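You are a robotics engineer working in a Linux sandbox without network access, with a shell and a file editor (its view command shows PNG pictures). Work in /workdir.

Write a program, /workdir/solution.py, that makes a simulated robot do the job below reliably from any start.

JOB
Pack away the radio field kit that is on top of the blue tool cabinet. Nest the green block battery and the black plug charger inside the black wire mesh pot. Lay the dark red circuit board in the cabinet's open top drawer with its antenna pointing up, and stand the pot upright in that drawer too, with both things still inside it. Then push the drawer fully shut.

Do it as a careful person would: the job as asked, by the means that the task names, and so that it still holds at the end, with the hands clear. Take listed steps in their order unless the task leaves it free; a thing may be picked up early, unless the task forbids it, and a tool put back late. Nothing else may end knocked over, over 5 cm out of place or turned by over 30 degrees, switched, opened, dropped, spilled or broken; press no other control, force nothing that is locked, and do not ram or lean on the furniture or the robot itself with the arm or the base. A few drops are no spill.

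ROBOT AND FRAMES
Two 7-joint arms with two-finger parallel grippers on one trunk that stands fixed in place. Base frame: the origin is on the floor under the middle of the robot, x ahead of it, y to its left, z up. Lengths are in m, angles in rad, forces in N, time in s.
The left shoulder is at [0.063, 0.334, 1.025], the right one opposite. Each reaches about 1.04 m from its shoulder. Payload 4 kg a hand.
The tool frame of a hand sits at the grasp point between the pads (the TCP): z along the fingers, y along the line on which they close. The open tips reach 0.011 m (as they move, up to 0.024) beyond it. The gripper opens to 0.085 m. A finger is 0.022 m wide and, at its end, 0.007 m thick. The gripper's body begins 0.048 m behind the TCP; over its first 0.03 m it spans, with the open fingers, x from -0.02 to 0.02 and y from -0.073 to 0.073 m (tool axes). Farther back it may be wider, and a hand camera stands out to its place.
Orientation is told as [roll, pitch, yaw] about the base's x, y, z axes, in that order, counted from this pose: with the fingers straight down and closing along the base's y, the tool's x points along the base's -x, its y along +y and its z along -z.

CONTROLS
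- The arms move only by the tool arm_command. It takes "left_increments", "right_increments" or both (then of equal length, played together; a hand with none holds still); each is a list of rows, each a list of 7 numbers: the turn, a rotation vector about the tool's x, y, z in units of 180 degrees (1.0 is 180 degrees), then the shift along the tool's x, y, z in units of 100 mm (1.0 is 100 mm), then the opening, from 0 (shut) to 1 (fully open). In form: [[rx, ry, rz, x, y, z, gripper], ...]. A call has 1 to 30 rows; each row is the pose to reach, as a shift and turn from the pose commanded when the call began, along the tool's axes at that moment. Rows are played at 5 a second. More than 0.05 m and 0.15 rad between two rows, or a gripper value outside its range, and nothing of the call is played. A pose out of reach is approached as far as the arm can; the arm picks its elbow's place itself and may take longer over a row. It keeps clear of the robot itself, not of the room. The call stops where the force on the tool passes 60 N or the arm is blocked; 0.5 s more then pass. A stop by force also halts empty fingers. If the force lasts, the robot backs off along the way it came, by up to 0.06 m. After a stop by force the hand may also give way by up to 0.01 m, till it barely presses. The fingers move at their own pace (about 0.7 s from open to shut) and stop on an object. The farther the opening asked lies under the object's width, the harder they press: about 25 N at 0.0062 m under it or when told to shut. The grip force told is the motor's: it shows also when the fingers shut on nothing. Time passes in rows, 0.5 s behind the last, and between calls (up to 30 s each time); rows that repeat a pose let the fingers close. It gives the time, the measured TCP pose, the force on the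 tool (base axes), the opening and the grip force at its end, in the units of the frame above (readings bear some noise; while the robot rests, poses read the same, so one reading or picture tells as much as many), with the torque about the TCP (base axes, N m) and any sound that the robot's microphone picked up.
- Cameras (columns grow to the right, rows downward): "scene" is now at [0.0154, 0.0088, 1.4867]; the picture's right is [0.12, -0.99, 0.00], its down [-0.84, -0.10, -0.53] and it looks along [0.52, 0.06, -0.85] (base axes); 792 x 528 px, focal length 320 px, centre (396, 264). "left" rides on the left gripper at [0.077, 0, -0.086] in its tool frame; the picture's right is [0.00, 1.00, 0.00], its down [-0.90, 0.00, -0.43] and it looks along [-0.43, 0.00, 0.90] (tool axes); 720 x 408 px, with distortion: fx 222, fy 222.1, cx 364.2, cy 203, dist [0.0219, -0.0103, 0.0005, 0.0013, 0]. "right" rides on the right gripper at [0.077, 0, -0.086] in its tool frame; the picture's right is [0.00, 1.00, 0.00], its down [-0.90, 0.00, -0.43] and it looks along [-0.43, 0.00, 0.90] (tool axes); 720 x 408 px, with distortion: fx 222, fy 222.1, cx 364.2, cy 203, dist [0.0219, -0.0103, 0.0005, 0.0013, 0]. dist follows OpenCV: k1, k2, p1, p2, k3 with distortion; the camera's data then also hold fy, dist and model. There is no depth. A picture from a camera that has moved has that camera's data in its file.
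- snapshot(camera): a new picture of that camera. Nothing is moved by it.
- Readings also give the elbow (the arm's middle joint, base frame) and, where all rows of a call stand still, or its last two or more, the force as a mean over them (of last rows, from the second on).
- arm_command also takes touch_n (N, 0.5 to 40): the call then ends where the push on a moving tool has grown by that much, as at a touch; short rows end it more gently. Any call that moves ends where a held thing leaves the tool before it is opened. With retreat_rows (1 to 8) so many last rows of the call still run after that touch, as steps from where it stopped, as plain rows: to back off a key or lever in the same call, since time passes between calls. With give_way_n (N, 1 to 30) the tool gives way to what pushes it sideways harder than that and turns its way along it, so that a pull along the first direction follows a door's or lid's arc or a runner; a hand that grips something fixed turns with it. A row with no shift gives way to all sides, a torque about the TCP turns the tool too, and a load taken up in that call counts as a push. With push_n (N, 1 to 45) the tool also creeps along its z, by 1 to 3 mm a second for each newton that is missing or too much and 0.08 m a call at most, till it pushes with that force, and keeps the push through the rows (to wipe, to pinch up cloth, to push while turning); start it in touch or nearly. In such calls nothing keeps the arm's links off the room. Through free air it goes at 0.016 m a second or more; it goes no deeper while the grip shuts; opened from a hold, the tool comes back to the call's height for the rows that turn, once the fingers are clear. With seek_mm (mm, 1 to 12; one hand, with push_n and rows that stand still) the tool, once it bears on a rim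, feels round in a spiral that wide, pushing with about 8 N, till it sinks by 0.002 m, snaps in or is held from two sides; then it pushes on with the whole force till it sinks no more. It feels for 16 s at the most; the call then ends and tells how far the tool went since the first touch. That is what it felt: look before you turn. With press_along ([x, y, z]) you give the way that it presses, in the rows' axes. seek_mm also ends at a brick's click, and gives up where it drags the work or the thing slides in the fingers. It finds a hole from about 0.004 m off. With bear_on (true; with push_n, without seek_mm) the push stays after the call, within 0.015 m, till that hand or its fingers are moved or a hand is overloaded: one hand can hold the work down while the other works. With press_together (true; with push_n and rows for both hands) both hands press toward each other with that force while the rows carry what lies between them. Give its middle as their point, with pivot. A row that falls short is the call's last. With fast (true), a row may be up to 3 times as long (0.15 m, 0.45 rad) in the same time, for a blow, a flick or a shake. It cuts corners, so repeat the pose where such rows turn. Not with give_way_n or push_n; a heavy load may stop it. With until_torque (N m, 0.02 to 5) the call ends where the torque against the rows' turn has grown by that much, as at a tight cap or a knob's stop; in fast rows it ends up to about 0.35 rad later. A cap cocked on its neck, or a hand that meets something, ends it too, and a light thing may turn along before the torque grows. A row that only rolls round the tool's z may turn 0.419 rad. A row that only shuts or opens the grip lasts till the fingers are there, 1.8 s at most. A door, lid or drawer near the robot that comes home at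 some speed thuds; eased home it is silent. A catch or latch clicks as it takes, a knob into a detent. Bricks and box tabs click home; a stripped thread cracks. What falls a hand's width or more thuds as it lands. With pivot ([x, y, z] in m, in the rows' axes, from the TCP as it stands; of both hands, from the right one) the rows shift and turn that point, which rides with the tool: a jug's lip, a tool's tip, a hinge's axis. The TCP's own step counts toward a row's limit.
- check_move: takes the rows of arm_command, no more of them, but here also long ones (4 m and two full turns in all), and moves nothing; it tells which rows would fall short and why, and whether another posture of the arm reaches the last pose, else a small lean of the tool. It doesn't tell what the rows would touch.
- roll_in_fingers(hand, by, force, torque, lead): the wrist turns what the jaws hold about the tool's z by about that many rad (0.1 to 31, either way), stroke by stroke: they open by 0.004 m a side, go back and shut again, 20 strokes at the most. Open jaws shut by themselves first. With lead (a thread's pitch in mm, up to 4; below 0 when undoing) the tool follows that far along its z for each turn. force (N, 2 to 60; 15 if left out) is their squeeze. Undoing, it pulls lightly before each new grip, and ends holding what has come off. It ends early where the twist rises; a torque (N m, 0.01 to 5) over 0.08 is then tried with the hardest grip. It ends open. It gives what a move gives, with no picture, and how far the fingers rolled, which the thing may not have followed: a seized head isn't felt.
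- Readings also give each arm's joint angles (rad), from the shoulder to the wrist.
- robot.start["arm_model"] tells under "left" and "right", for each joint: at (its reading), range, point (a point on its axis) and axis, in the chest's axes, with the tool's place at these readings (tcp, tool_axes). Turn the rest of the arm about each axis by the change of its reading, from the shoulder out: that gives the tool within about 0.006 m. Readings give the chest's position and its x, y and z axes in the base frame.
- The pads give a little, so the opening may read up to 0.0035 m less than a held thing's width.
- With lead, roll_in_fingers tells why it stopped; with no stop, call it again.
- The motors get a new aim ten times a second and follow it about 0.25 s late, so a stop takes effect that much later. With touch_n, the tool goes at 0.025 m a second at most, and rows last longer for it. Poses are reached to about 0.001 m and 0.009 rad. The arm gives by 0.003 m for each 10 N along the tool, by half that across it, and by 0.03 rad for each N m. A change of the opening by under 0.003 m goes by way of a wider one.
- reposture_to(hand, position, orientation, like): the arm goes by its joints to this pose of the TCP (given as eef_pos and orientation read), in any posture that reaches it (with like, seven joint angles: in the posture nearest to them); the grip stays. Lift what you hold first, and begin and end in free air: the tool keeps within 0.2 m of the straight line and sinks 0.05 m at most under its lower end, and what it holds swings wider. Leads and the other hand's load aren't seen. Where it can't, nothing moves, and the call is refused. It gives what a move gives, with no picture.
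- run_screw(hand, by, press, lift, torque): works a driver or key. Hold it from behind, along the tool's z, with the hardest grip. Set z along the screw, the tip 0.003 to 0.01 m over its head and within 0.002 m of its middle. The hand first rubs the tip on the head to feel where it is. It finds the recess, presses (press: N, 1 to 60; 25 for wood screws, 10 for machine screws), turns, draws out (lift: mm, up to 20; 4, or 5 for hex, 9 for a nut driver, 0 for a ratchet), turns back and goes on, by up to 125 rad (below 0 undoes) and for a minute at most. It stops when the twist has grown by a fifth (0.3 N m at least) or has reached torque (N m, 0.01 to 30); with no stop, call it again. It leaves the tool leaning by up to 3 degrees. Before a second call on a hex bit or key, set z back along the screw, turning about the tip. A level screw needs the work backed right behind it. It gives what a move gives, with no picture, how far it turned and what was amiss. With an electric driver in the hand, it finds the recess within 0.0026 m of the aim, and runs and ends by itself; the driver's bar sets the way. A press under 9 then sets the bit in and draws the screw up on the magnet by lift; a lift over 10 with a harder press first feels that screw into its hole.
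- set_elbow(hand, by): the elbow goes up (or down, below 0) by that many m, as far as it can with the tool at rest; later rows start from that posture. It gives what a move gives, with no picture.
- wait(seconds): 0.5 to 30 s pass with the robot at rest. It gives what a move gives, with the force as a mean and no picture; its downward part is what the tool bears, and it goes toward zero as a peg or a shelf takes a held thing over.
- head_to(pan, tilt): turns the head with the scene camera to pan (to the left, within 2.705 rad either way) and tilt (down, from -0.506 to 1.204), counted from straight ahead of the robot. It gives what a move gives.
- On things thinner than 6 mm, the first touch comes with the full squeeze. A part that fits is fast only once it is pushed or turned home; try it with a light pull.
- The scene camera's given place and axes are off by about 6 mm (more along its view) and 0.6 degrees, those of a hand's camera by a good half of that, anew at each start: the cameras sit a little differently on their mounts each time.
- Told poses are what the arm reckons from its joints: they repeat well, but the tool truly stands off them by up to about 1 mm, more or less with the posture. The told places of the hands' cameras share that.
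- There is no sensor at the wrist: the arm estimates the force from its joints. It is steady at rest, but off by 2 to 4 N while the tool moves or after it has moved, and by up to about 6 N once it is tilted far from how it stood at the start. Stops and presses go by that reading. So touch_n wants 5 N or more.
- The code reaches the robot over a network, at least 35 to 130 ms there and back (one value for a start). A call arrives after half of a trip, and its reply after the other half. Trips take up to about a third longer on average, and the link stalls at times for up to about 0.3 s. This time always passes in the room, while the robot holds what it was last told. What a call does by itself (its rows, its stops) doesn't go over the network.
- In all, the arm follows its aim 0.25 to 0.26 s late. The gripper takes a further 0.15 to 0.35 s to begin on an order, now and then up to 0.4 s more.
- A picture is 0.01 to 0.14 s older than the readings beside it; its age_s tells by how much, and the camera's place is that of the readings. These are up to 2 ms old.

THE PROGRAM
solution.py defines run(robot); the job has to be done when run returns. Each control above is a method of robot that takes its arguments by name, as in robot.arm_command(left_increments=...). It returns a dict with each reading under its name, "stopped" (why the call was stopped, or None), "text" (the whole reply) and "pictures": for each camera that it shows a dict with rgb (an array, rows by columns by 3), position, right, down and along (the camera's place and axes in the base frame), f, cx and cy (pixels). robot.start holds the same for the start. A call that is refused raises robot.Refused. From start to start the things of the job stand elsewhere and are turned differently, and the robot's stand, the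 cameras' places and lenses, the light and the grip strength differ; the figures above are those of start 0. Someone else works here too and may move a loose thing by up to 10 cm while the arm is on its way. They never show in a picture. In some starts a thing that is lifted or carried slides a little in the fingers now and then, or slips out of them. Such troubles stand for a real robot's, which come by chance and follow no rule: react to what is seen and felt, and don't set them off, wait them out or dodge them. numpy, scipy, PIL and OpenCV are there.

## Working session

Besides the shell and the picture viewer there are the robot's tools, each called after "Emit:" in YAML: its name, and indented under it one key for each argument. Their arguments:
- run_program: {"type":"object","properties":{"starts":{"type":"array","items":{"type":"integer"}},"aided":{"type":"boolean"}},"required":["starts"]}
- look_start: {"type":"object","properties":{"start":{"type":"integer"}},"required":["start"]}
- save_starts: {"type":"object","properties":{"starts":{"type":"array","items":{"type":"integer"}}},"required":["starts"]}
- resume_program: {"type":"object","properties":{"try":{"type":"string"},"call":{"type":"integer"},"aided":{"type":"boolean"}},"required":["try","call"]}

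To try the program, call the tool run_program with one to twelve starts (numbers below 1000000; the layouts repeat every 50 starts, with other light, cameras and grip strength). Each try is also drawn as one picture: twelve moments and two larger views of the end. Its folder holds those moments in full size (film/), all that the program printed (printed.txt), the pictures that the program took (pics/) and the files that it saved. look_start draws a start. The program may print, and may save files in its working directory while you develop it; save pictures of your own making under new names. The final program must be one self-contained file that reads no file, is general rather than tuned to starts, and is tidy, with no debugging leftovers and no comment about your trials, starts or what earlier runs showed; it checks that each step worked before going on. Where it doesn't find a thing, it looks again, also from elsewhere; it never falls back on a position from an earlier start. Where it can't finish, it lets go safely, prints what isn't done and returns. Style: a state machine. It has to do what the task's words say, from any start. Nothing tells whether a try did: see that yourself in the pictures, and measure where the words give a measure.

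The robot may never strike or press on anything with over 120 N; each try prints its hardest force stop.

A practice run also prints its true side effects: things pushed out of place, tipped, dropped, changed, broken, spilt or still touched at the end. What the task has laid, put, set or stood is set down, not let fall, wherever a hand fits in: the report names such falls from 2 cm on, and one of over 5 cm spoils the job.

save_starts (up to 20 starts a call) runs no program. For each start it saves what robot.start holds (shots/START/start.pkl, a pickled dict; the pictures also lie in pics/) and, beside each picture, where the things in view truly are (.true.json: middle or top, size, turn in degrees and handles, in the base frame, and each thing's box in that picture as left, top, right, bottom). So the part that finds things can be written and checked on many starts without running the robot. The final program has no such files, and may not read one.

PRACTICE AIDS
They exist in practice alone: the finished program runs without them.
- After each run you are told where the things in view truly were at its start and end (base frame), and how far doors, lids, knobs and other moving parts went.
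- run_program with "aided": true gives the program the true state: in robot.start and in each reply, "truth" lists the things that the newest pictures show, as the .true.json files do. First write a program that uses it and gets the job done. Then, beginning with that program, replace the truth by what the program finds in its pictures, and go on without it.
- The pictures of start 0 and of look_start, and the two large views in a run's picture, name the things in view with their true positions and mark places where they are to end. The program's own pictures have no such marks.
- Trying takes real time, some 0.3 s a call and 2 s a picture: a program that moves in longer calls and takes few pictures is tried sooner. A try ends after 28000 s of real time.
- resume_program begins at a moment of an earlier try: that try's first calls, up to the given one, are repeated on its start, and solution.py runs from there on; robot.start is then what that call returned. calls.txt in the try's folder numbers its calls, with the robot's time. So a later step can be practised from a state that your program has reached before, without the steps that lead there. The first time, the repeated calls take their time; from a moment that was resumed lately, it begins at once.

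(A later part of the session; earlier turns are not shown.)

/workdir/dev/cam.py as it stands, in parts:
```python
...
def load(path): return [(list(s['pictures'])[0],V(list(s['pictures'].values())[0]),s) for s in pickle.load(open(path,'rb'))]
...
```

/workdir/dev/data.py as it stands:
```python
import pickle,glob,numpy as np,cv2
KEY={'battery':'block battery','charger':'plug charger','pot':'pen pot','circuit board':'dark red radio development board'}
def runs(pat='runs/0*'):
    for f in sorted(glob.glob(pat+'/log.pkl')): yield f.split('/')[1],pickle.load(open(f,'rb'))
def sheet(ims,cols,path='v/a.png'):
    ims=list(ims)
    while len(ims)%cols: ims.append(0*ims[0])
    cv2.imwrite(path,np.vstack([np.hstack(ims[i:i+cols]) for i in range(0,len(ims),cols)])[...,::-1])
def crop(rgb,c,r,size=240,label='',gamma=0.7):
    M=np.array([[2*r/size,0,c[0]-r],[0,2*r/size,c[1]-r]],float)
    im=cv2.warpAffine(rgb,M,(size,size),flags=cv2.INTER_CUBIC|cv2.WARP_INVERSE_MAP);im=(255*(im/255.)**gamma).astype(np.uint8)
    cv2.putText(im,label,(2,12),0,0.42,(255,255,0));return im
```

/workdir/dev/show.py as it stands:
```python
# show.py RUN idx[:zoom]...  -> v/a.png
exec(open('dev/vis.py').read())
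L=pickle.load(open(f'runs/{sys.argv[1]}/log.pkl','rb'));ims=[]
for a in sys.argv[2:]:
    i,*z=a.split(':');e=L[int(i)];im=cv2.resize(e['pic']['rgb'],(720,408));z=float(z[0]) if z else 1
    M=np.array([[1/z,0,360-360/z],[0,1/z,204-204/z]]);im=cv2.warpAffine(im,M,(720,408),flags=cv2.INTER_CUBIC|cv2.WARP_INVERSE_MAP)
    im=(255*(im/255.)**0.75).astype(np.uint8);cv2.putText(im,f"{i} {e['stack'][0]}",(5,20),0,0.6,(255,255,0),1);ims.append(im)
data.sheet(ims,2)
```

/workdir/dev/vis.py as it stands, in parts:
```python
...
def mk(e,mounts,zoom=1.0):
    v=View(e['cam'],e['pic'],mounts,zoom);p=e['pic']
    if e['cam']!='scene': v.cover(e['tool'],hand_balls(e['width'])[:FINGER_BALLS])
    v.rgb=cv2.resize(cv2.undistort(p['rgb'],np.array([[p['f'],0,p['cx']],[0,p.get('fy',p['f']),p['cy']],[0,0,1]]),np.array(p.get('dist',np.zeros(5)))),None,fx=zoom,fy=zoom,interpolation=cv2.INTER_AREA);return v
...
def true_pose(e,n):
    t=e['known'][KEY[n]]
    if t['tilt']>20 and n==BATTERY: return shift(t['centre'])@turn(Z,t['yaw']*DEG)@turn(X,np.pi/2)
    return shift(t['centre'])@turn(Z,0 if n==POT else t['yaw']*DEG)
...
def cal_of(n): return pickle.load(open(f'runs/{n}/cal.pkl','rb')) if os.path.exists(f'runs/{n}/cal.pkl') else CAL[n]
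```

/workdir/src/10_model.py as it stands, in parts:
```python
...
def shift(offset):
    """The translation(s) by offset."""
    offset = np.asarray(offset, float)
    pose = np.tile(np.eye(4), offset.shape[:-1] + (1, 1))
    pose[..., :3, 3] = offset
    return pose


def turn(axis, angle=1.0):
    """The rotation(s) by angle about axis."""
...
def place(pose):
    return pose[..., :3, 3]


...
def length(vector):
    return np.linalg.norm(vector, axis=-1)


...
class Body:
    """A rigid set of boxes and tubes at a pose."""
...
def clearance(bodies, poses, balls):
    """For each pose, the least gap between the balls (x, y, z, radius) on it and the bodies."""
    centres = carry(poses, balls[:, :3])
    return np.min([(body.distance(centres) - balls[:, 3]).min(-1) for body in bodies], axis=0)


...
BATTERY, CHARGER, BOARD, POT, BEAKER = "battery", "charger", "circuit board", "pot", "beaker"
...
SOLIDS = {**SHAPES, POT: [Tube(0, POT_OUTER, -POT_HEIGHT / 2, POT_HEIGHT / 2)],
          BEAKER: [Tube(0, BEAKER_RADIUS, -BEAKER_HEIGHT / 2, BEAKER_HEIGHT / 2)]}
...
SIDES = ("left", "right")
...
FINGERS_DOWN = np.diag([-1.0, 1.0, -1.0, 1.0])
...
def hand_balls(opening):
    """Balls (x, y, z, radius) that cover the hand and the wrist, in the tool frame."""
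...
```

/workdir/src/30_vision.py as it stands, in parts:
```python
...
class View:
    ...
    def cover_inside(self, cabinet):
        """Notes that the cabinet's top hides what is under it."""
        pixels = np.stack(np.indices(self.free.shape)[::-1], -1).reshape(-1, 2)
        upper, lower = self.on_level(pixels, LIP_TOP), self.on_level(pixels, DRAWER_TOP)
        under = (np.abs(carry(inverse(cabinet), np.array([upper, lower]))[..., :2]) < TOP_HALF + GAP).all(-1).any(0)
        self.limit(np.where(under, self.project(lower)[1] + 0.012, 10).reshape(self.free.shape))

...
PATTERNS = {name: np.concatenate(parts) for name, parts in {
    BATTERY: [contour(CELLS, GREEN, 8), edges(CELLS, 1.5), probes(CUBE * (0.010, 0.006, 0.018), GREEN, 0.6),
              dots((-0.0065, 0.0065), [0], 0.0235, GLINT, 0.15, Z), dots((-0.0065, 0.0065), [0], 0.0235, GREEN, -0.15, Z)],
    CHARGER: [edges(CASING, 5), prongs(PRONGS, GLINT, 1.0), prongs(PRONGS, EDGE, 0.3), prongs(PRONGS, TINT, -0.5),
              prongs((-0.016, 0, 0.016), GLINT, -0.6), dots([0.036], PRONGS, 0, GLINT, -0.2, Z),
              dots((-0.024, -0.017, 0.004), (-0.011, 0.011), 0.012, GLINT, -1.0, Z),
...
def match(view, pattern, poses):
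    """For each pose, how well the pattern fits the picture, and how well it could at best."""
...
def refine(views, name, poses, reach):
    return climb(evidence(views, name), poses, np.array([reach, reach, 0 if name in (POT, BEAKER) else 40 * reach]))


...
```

View /workdir/runs/016_start28/film.png

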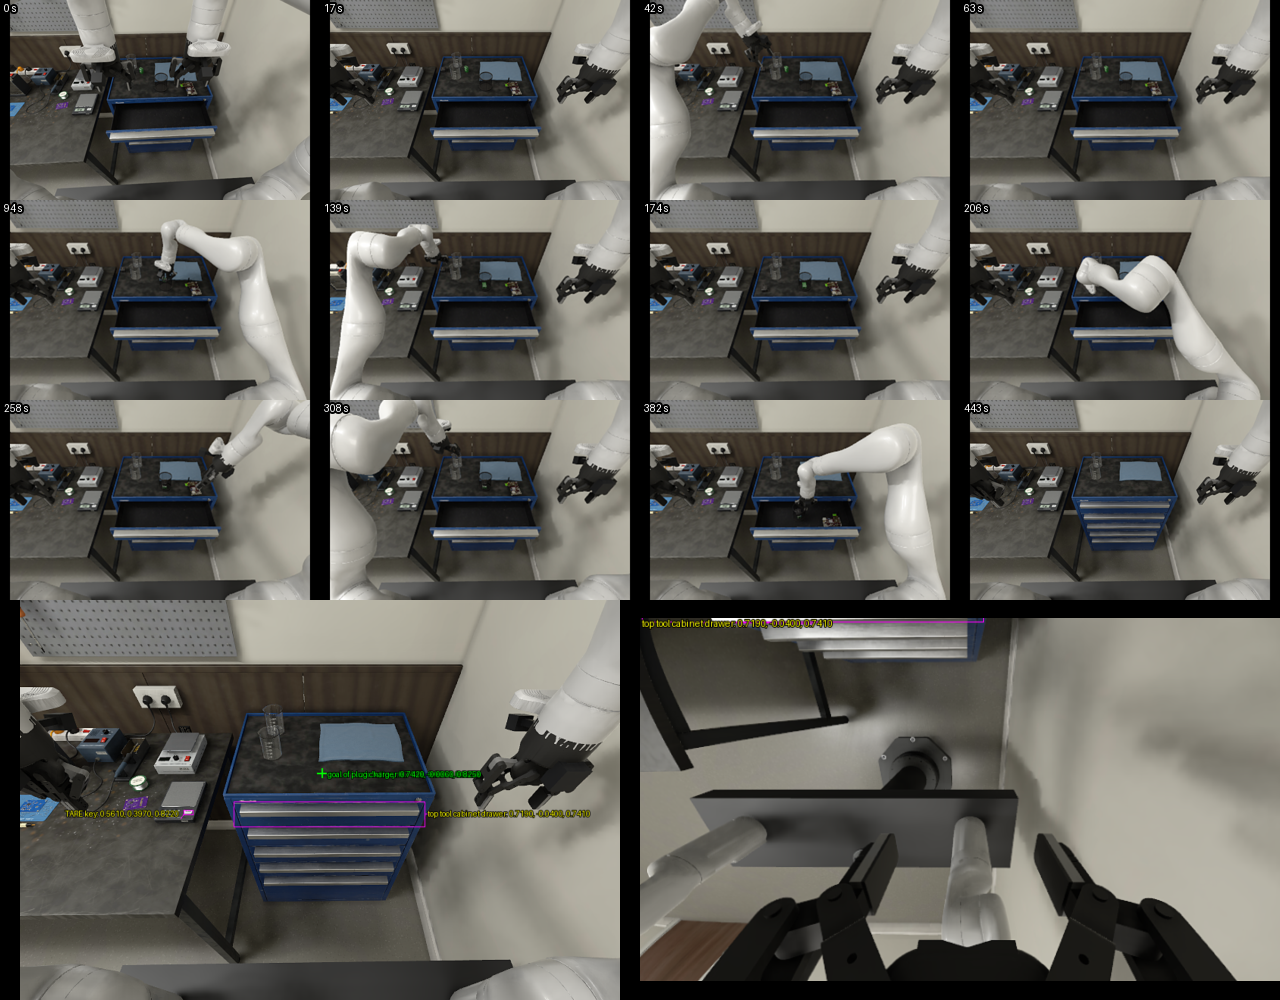

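```bash
cd /workdir && cat > dev/calls.py <<'E'
import pickle,sys,numpy as np
C=pickle.load(open(f'runs/{sys.argv[1]}/calls.pkl','rb'));side=sys.argv[2]
for i in range(int(sys.argv[3]),int(sys.argv[4])):
    c,a,r,st=C[i]
    if c!='snapshot': print(i,st,c[:3],a.get('touch_n',''),r['clock'],r['stopped'] and r['stopped'][:60],r[side+'_eef_pos'],r[side+'_orientation'],r[side+'_grip_width'],r[side+'_ft_force'],[l for l in r['text'].split('\n') if 'sound' in l.lower() or 'heard' in l.lower()])
E
cat > dev/tr.py <<'E'
import pickle,sys
K={'b':'block battery','c':'plug charger','p':'pen pot','d':'dark red radio development board'}
L=pickle.load(open(f'runs/{sys.argv[1]}/log.pkl','rb'));last=None
for i,e in enumerate(L):
    t=e['known'].get(K[sys.argv[2]]);t=t and (t['centre'],t['yaw'],t['tilt'])
    if t!=last: print(i,e['stack'][0],t)
    last=t
E
python3 dev/calls.py 016_start73 right 39 47; echo; python3 dev/calls.py 016_start28 right 105 113;python3 dev/tr.py 016_start28 d;python3 dev/tr.py 016_start28 c; echo;python3 dev/calls.py 016_start162 right 105 111; python3 dev/tr.py 016_start162 d; echo; python3 dev/calls.py 016_start136 left 28 35; python3 dev/tr.py 016_start136 b; grep -h "^locate.*pot n1" runs/016*/trace.txt | awk '{print $5}' | sort | uniq -c | head -12;  grep -h "^fit" runs/016*/trace.txt | sort -k4 | head -0; grep -h "^fit" runs/016*/trace.txt | awk '{print $(NF-1),$3,$NF}' | sort -n | head -8; grep -h -o "^[a-z_]* calls.*cpu[0-9]*" runs/016*/trace.txt | awk '{sub("cpu","",$5); if($5>9) print $1,$5}' | tr '\n' ';'
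```

```text
39 carry arm  97.7 None [0.7828, 0.1163, 0.9398] [-0.01, 0.564, -2.498] 0.0176 [3.3, 0.6, 0.3] []
40 carry arm  101.5 None [0.7444, 0.1431, 0.9374] [-0.004, 1.045, 2.981] 0.0176 [2.4, 1.4, 2.5] []
41 carry set  104.7 None [0.7447, 0.1432, 0.9376] [-0.005, 1.045, 2.981] 0.0176 [3.3, 1.7, 2.7] []
42 set_down arm  105.5 None [0.7445, 0.1434, 0.9373] [-0.004, 1.045, 2.981] 0.0176 [3.2, 1.0, 3.6] []
43 set_down arm 7.0 107.6 stopped in row 6 (right hand): the force on the tool changed [0.744, 0.1436, 0.9183] [-0.005, 1.049, 2.984] 0.0 [2.2, 2.7, 5.3] []
44 recover arm  108.8 None [0.7437, 0.1426, 0.9188] [-0.005, 1.049, 2.984] 0.0 [3.2, 2.1, 4.8] []
45 recover arm  109.9 None [0.7437, 0.1426, 0.9188] [-0.005, 1.049, 2.984] 0.0 [3.3, 2.3, 4.7] []
46 recover arm 14.0 111.0 stopped in row 2 (right hand): the held thing left the tool; [0.7441, 0.1419, 0.9225] [-0.005, 1.049, 2.984] 0.0 [2.9, 1.8, 5.6] []

105 reach set  239.8 None [0.6598, -0.2403, 0.9322] [0.0, 0.132, -3.049] 0.0851 [-0.4, 0.9, 0.1] []
107 grasp arm 7.0 243.0 None [0.6667, -0.24, 0.8715] [0.0, 0.131, -3.049] 0.0851 [-1.1, -0.3, -0.3] []
108 grasp arm  245.3 None [0.667, -0.2396, 0.8719] [0.001, 0.132, -3.049] 0.0605 [-0.9, -0.7, 2.1] []
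109 grasp arm  246.7 None [0.6668, -0.2397, 0.8719] [0.0, 0.132, -3.049] 0.0605 [-2.1, -1.1, 1.4] []
110 carry arm  248.8 stopped in row 6 (right hand): the held thing left the tool; [0.6668, -0.2392, 0.9207] [-0.002, 0.132, -3.049] 0.0 [-1.0, -0.3, -1.1] []
111 recover arm  250.0 None [0.6668, -0.2392, 0.9208] [0.0, 0.132, -3.049] 0.0 [-0.9, -0.2, -1.2] []
112 recover arm  251.2 None [0.6668, -0.2392, 0.9208] [-0.002, 0.132, -3.049] 0.0 [-0.7, -0.4, -1.2] []
0 begin ([0.673, -0.238, 0.858], 96.0, 0)
19 survey ([0.676, -0.238, 0.858], 94.0, 0)
27 check ([0.504, -0.218, 0.714], 3.0, 0)
31 check_drawer ([0.708, -0.218, 0.714], 4.0, 0)
0 begin ([0.882, 0.262, 0.862], 9.0, 0)
11 check ([0.68, 0.22, 0.862], 8.0, 0)
12 inspect ([0.666, 0.164, 0.862], 8.0, 0)
15 aim ([0.694, -0.045, 1.006], -148.0, 60)
16 check ([0.693, -0.039, 0.883], 175.0, 0)
30 check ([0.532, -0.002, 0.74], -169.0, 0)
31 check_drawer ([0.74, -0.002, 0.74], -169.0, 0)

105 grasp arm 7.0 245.4 None [0.6381, -0.2628, 0.8719] [0.002, 0.264, 1.513] 0.0848 [-1.8, -0.3, 1.5] []
106 grasp arm  247.7 None [0.638, -0.2629, 0.8725] [0.002, 0.264, 1.513] 0.0604 [-1.4, -0.1, 2.2] []
107 grasp arm  248.9 None [0.638, -0.2629, 0.8725] [0.002, 0.264, 1.513] 0.0604 [-1.4, -0.1, 2.0] []
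108 carry arm  250.3 None [0.6387, -0.2631, 0.9028] [-0.003, 0.256, 1.506] 0.0604 [-1.3, 0.3, -1.4] []
109 carry arm  252.4 stopped in row 8 (right hand): the held thing left the tool; [0.534, -0.2606, 0.9221] [-0.002, 0.267, 1.515] 0.0 [-3.8, -0.3, -0.6] []
110 recover arm  253.6 None [0.534, -0.2606, 0.922] [-0.002, 0.267, 1.517] 0.0 [-1.7, -0.1, 0.4] []
0 begin ([0.637, -0.274, 0.858], -3.0, 0)
18 survey ([0.598, -0.267, 0.858], -4.0, 0)
26 check ([0.449, -0.231, 0.714], -139.0, 0)
30 check_drawer ([0.653, -0.231, 0.714], -139.0, 0)

28 grasp arm 7.0 61.9 None [0.8757, 0.0561, 0.8989] [-0.145, 0.522, 2.442] 0.0425 [0.3, -2.1, 0.5] []
29 grasp arm  63.7 None [0.8758, 0.0563, 0.8995] [-0.145, 0.522, 2.443] 0.0177 [-0.9, -2.5, -0.8] []
30 grasp arm  64.9 None [0.8758, 0.0564, 0.8995] [-0.145, 0.522, 2.443] 0.0177 [-0.9, -2.6, -0.4] []
31 carry arm  66.8 None [0.8744, 0.0558, 0.9489] [-0.138, 0.515, 2.447] 0.0177 [0.0, -3.7, -1.2] []
32 carry arm  69.4 stopped in row 10 (left hand): the held thing left the tool; [0.827, 0.0098, 0.9936] [0.169, 0.505, 3.025] 0.0 [-0.9, -1.9, -3.8] []
33 recover arm  70.7 None [0.827, 0.0099, 0.9962] [0.169, 0.506, 3.023] 0.0 [-2.5, -3.4, -1.3] []
34 recover arm  71.9 None [0.827, 0.0099, 0.9962] [0.169, 0.506, 3.023] 0.0 [-2.4, -3.9, -0.6] []
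0 begin ([0.883, 0.052, 0.874], 137.0, 0)
7 survey ([0.854, 0.022, 0.874], 160.0, 0)
15 aim ([0.767, -0.058, 1.004], -128.0, 54)
16 check ([0.766, -0.054, 0.863], -25.0, 90)
23 check ([0.765, -0.054, 0.863], -25.0, 90)
29 check ([0.636, 0.03, 0.719], -13.0, 90)
30 check_drawer ([0.843, 0.03, 0.719], -13.0, 90)
      1 s0.05
      1 s0.07
      1 s0.08
      2 s0.15
      1 s0.18
      3 s0.19
      3 s0.20
      2 s0.21
      5 s0.22
      4 s0.23
      3 s0.24
      5 s0.25
-1608.80 pot b0.0
0.50 charger b1.0
0.56 charger b1.0
0.56 circuit b3.8
0.57 circuit b3.6
0.58 pot b1.3
0.59 pot b0.4
0.59 pot b2.5
```

```bash
cd /workdir && cat > dev/moved.py <<'E'
import pickle,glob,sys,numpy as np
K={'block battery':'battery','plug charger':'charger','pen pot':'pot','dark red radio development board':'circuit board'}
for f in sorted(glob.glob(f'runs/{sys.argv[1]}*/log.pkl')):
    L=pickle.load(open(f,'rb'))
    for k,n in K.items():
        last=None
        for i,e in enumerate(L):
            t=e['truth'].get(k)
            if not t or n in e['nested'] or e['stack'][0]=='check_drawer': continue
            c=np.array(t['centre'])
            if last is not None and np.linalg.norm(c-last)>0.003 and not (e.get('name')==n and e['stack'][0] in('check','aim')):
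                print(f[5:-8],i,e['stack'][0],'target',e.get('name'),'moved',n,np.round((c-last)*1000))
            last=c
E
python3 dev/moved.py 016; python3 dev/moved.py 015; python3 dev/show.py 016_start530 12:1.7 13:1.7 17:1.7 20:1.7
```

```text
016_start136 7 survey target battery moved battery [-29. -30.   0.]
016_start136 16 check target battery moved pot [ 3. -1.  0.]
016_start162 18 survey target circuit board moved circuit board [-39.   7.   0.]
016_start28 12 inspect target charger moved charger [-14. -56.   0.]
016_start28 8 check target battery moved pot [-2.  6.  0.]
016_start28 19 survey target circuit board moved circuit board [3. 0. 0.]
016_start322 11 check target battery moved pot [-8. -4.  0.]
016_start567 8 check target battery moved pot [-7. -2.  0.]
016_start73 8 survey target battery moved battery [-199.   65.    0.]
016_start73 17 check target battery moved pot [3. 0. 0.]
015_start75 5 inspect target battery moved pot [ 23. -20.   0.]
```

View /workdir/v/a.png

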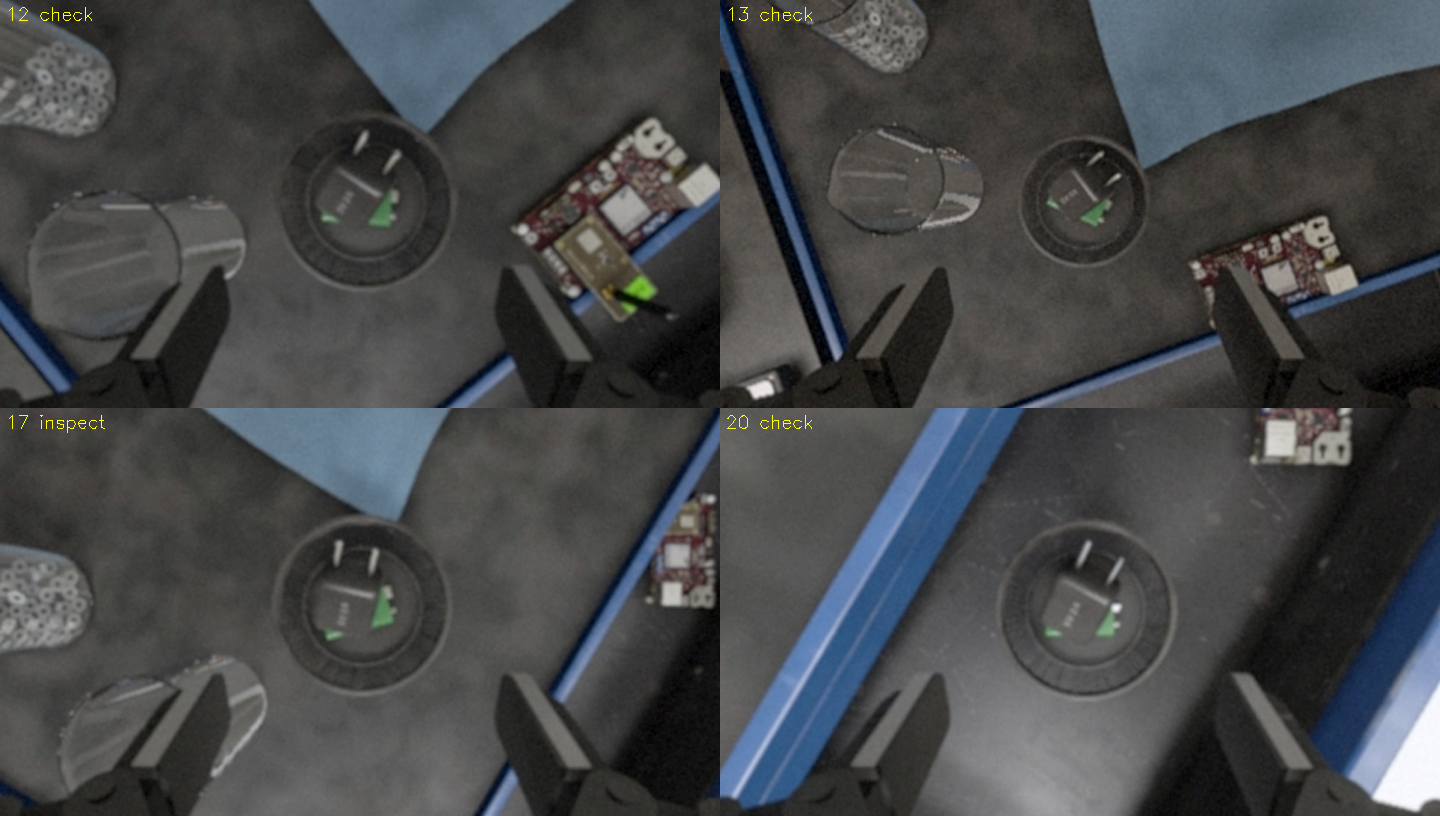

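```bash
cd /workdir && python3 dev/tr.py 015_start75 p | head -5; python3 - <<'E'
exec(open('dev/vis.py').read())
C=pickle.load(open('runs/015_start75/calls.pkl','rb'));L=pickle.load(open('runs/015_start75/log.pkl','rb'))
print([ (e['call'],e['cam'],'pen pot' in e['truth']) for e in L[:8]])
pot=[Body(SOLIDS[POT],true_pose(L[4],POT))]
for i in range(L[3]['call'],L[5]['call']):
    c,a,r,st=C[i]
    if c=='snapshot': continue
    o=[]
    for s in SIDES:
        ro,pi,ya=r[s+'_orientation'];P=shift(r[s+'_eef_pos'])@turn(Z,ya)@turn(Y,pi)@turn(X,ro)@FINGERS_DOWN
        o+=[s,r[s+'_eef_pos'],round(float(clearance(pot,P,hand_balls(0.085))),3),r[s+'_ft_force']]
    print(i,st,c[:3],*o)
print(list(C[30][2].keys()))
E
```

```text
0 begin ([0.7, -0.003, 0.899], 141.0, 0)
5 inspect ([0.723, -0.023, 0.899], 142.0, 0)
20 check ([0.724, -0.022, 0.899], 142.0, 0)
24 check ([0.725, -0.02, 0.899], 144.0, 0)
30 check ([0.585, 0.045, 0.755], 156.0, 0)
[(4, 'scene', True), (8, 'right', True), (12, 'right', True), (18, 'left', True), (22, 'left', True), (28, 'right', True), (32, 'right', True), (49, 'right', True)]
18 survey arm left [0.6541, 0.2148, 1.0958] 0.212 [-0.5, -1.4, -0.8] right [0.3193, -0.3186, 1.1486] 0.459 [0.0, 0.3, -0.3]
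19 survey arm left [0.7161, 0.1957, 1.0972] 0.187 [-1.5, -1.0, 0.1] right [0.3191, -0.3187, 1.1487] 0.459 [-0.3, 0.0, 0.1]
20 survey arm left [0.7753, 0.1805, 1.0999] 0.177 [-2.4, 0.0, -1.6] right [0.3193, -0.3186, 1.1486] 0.459 [-0.6, -0.2, -0.1]
22 inspect arm left [0.7751, 0.1801, 1.0999] 0.177 [-0.2, -1.1, -0.5] right [0.3192, -0.3186, 1.1486] 0.459 [0.1, -0.2, 1.4]
23 inspect arm left [0.3194, 0.3992, 1.1506] 0.51 [0.4, -0.9, -1.4] right [0.3193, -0.3185, 1.1486] 0.459 [-0.9, -0.9, 0.3]
24 inspect arm left [0.3195, 0.3992, 1.1505] 0.51 [0.3, -1.2, -0.8] right [0.3194, -0.3185, 1.1487] 0.459 [0.8, -1.4, 0.7]
25 inspect arm left [0.3193, 0.3991, 1.1507] 0.51 [-0.6, 0.0, 0.1] right [0.6057, -0.0943, 1.0428] 0.123 [0.9, 0.1, 1.9]
26 inspect arm left [0.3193, 0.3992, 1.1507] 0.511 [-0.5, -0.7, -1.1] right [0.8693, 0.1088, 0.9474] 0.051 [-0.1, 2.8, 3.1]
['stopped', 'text', 'clock', 'left_eef_pos', 'left_orientation', 'left_ft_force', 'left_moment', 'left_grip_width', 'left_gripper_force', 'left_joint angles', 'left_elbow', 'right_eef_pos', 'right_orientation', 'right_ft_force', 'right_moment', 'right_grip_width', 'right_gripper_force', 'right_joint angles', 'right_elbow', 'right hand out of reach, approached as far as the arm can', 'chest position', 'chest axes', 'head pan, tilt']
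```

```bash
cd /workdir && python3 - <<'E'
exec(open('dev/vis.py').read())
import glob,collections
for f in sorted(glob.glob('runs/01[56]*/calls.pkl')):
    C=pickle.load(open(f,'rb'))
    for i,(c,a,r,st) in enumerate(C):
        for k in r:
            if 'reach' in k or 'sound' in k or 'heard' in k: print(f[5:-10],i,st,k[:30],str(r[k])[:110])
print(collections.Counter(k for f in glob.glob('runs/01[56]*/calls.pkl') for c,a,r,st in pickle.load(open(f,'rb')) for k in r if not k.startswith(('left_','right_'))))
R=collections.defaultdict(list)
for n,L in runs('runs/016*'):
    cab,M=cal_of(n)
    for i,e in enumerate(L):
        if e['stack'][0] not in('inspect','reach'): continue
        v=mk(e,M,0.75 if e['stack'][0]=='reach' else 1);v.cover_inside(cab)
        for k,P in e['things'].items():
            if k==e['name'] or place(P)[2]<0.8: continue
            d=length((place(P)-place(e['things'][e['name']]))[:2])
            s,b=match(v,PATTERNS[k],refine([v],k,P[None],0.004)[0])[:,0]
            if b>0.3 and d<0.22: R[e['stack'][0],k].append((round(float(s/b),2),round(float(b),1),round(float(d),2)))
for k,r in R.items(): print(k,len(r),sorted(r)[:6])
E
```

```text
015_start50 52 survey right hand out of reach, appro row 1
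015_start50 54 survey right hand out of reach, appro row 1
015_start50 97 survey right hand out of reach, appro row 1
015_start50 99 survey right hand out of reach, appro row 1
015_start50 101 survey right hand out of reach, appro row 1
015_start50 141 survey right hand out of reach, appro row 1
015_start50 143 survey right hand out of reach, appro row 1
015_start50 181 survey right hand out of reach, appro row 1
015_start50 185 survey right hand out of reach, appro row 1
015_start50 187 survey right hand out of reach, appro row 1
015_start50 228 survey right hand out of reach, appro row 1
015_start50 230 survey right hand out of reach, appro row 1
015_start50 338 push heard click
015_start50 345 push left hand out of reach, approa row 1
015_start50 350 push right hand out of reach, appro row 1
015_start75 30 reach right hand out of reach, appro row 1
015_start75 38 carry right hand out of reach, appro row 1
015_start75 40 carry right hand out of reach, appro row 1
015_start75 59 inspect left hand out of reach, approa row 1
015_start75 118 reach right hand out of reach, appro row 1
015_start75 128 carry right hand out of reach, appro row 1
015_start75 183 push left hand out of reach, approa row 1
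015_start75 185 push left hand out of reach, approa row 1
015_start75 187 push heard click
015_start75 190 check_drawer left hand out of reach, approa row 1
015_start75 205 check_drawer right hand out of reach, appro row 1
016_start109 42 inspect left hand out of reach, approa row 1
016_start109 64 check left hand out of reach, approa row 1
016_start109 88 check left hand out of reach, approa row 1
016_start109 106 carry right hand out of reach, appro row 1
016_start109 143 push right hand out of reach, appro row 1
016_start109 145 push right hand out of reach, appro row 1
016_start109 148 push heard click
016_start109 150 push right hand out of reach, appro row 1
016_start109 152 check_drawer right hand out of reach, appro row 1
016_start136 66 inspect right hand out of reach, appro row 1
016_start136 70 reach right hand out of reach, appro row 1
016_start136 87 check right hand out of reach, appro row 1
016_start136 103 carry left hand out of reach, approa row 1
016_start136 105 set_down left hand out of reach, approa row 1
016_start136 185 push left hand out of reach, approa row 1
016_start136 188 push heard click
016_start136 191 check_drawer left hand out of reach, approa row 1
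016_start162 49 check right hand out of reach, appro row 1
016_start162 75 inspect left hand out of reach, approa row 1
016_start162 121 survey right hand out of reach, appro row 1
016_start162 142 inspect left hand out of reach, approa row 1
016_start162 155 carry right hand out of reach, appro row 1
016_start162 157 carry right hand out of reach, appro row 1
016_start162 170 inspect right hand out of reach, appro row 1
016_start162 172 inspect right hand out of reach, appro row 1
016_start162 190 check right hand out of reach, appro row 1
016_start162 197 push left hand out of reach, approa row 1
016_start162 199 push heard click
016_start162 201 push left hand out of reach, approa row 1
016_start28 75 inspect right hand out of reach, appro row 1
016_start28 105 reach right hand out of reach, appro row 1
016_start28 139 survey left hand out of reach, approa row 1
016_start28 142 inspect left hand out of reach, approa row 1
016_start28 149 reach right hand out of reach, appro row 1
016_start28 156 carry right hand out of reach, appro row 1
016_start28 158 carry right hand out of reach, appro row 1
016_start28 164 set_down right hand out of reach, appro row 1
016_start28 179 carry right hand out of reach, appro row 1
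016_start28 196 push heard click
016_start322 100 carry right hand out of reach, appro row 1
016_start322 136 push heard click
016_start322 139 check_drawer left hand out of reach, approa row 1
016_start530 90 carry left hand out of reach, approa row 1
016_start530 92 carry left hand out of reach, approa row 1
016_start530 140 push left hand out of reach, approa row 1
016_start530 142 push heard click
016_start567 19 survey left hand out of reach, approa row 1
016_start567 103 carry left hand out of reach, approa row 1
016_start567 115 push heard click
016_start567 122 check_drawer left hand out of reach, approa row 1
016_start73 33 reach right hand out of reach, appro row 1
016_start73 41 carry right hand out of reach, appro row 1
016_start73 50 survey right hand out of reach, appro row 1
016_start73 96 check right hand out of reach, appro row 1
016_start73 103 inspect left hand out of reach, approa row 1
016_start73 116 carry left hand out of reach, approa row 1
016_start73 119 nest left hand out of reach, approa row 1
016_start73 130 inspect left hand out of reach, approa row 1
016_start73 143 carry right hand out of reach, appro row 1
016_start73 177 push left hand out of reach, approa row 1
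016_start73 183 push heard click
Counter({'stopped': 2206, 'text': 2206, 'clock': 1879, 'chest position': 1879, 'chest axes': 1879, 'head pan, tilt': 1879, "right joints allow a turn about the tool's z of": 1055, "left joints allow a turn about the tool's z of": 717, 'taken': 327, 'right hand out of reach, approached as far as the arm can': 47, 'left hand out of reach, approached as far as the arm can': 30, 'stopped in row 9 (right hand)': 18, 'stopped in row 8 (right hand)': 17, 'heard': 10, 'stopped in row 20 (left hand)': 7, 'stopped in row 9 (left hand)': 6, 'stopped in row 8 (left hand)': 3, 'stopped in row 19 (left hand)': 2, 'stopped in row 6 (right hand)': 2, 'stopped in row 20 (right hand)': 1, 'stopped in row 2 (right hand)': 1, 'stopped in row 7 (right hand)': 1, 'stopped in row 10 (left hand)': 1})
('inspect', 'circuit board') 2 [(0.53, 3.6, 0.16), (0.57, 4.0, 0.18)]
('inspect', 'battery') 2 [(0.7, 2.5, 0.09), (0.71, 2.5, 0.09)]
('inspect', 'charger') 9 [(0.4, 1.7, 0.18), (0.41, 1.6, 0.2), (0.42, 1.8, 0.13), (0.52, 2.7, 0.18), (0.63, 2.4, 0.18), (0.65, 1.3, 0.2)]
('reach', 'circuit board') 2 [(0.28, 3.7, 0.16), (0.53, 3.9, 0.18)]
('reach', 'battery') 2 [(0.61, 2.5, 0.09), (0.67, 2.6, 0.09)]
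('reach', 'charger') 9 [(0.06, 1.0, 0.18), (0.57, 1.6, 0.2), (0.6, 2.4, 0.18), (0.61, 2.7, 0.18), (0.61, 2.9, 0.13), (0.7, 1.8, 0.2)]
('inspect', 'pot') 17 [(0.65, 2.2, 0.12), (0.72, 1.6, 0.13), (0.78, 1.1, 0.18), (0.79, 0.7, 0.17), (0.79, 2.4, 0.16), (0.8, 0.5, 0.17)]
('reach', 'pot') 16 [(0.23, 1.9, 0.21), (0.6, 2.7, 0.17), (0.62, 1.2, 0.13), (0.67, 2.1, 0.12), (0.75, 1.4, 0.19), (0.84, 1.6, 0.13)]
```

```bash
cd /workdir && ls && wc -l src/*
```

```text
__pycache__
build.sh
dev
mont.py
pics
runs
shots
solution.py
src
start0
tab.py
tab2.py
v
  319 src/10_model.py
  427 src/20_plan.py
  430 src/30_vision.py
  105 src/40_arm.py
  406 src/50_job.py
 1687 total
```

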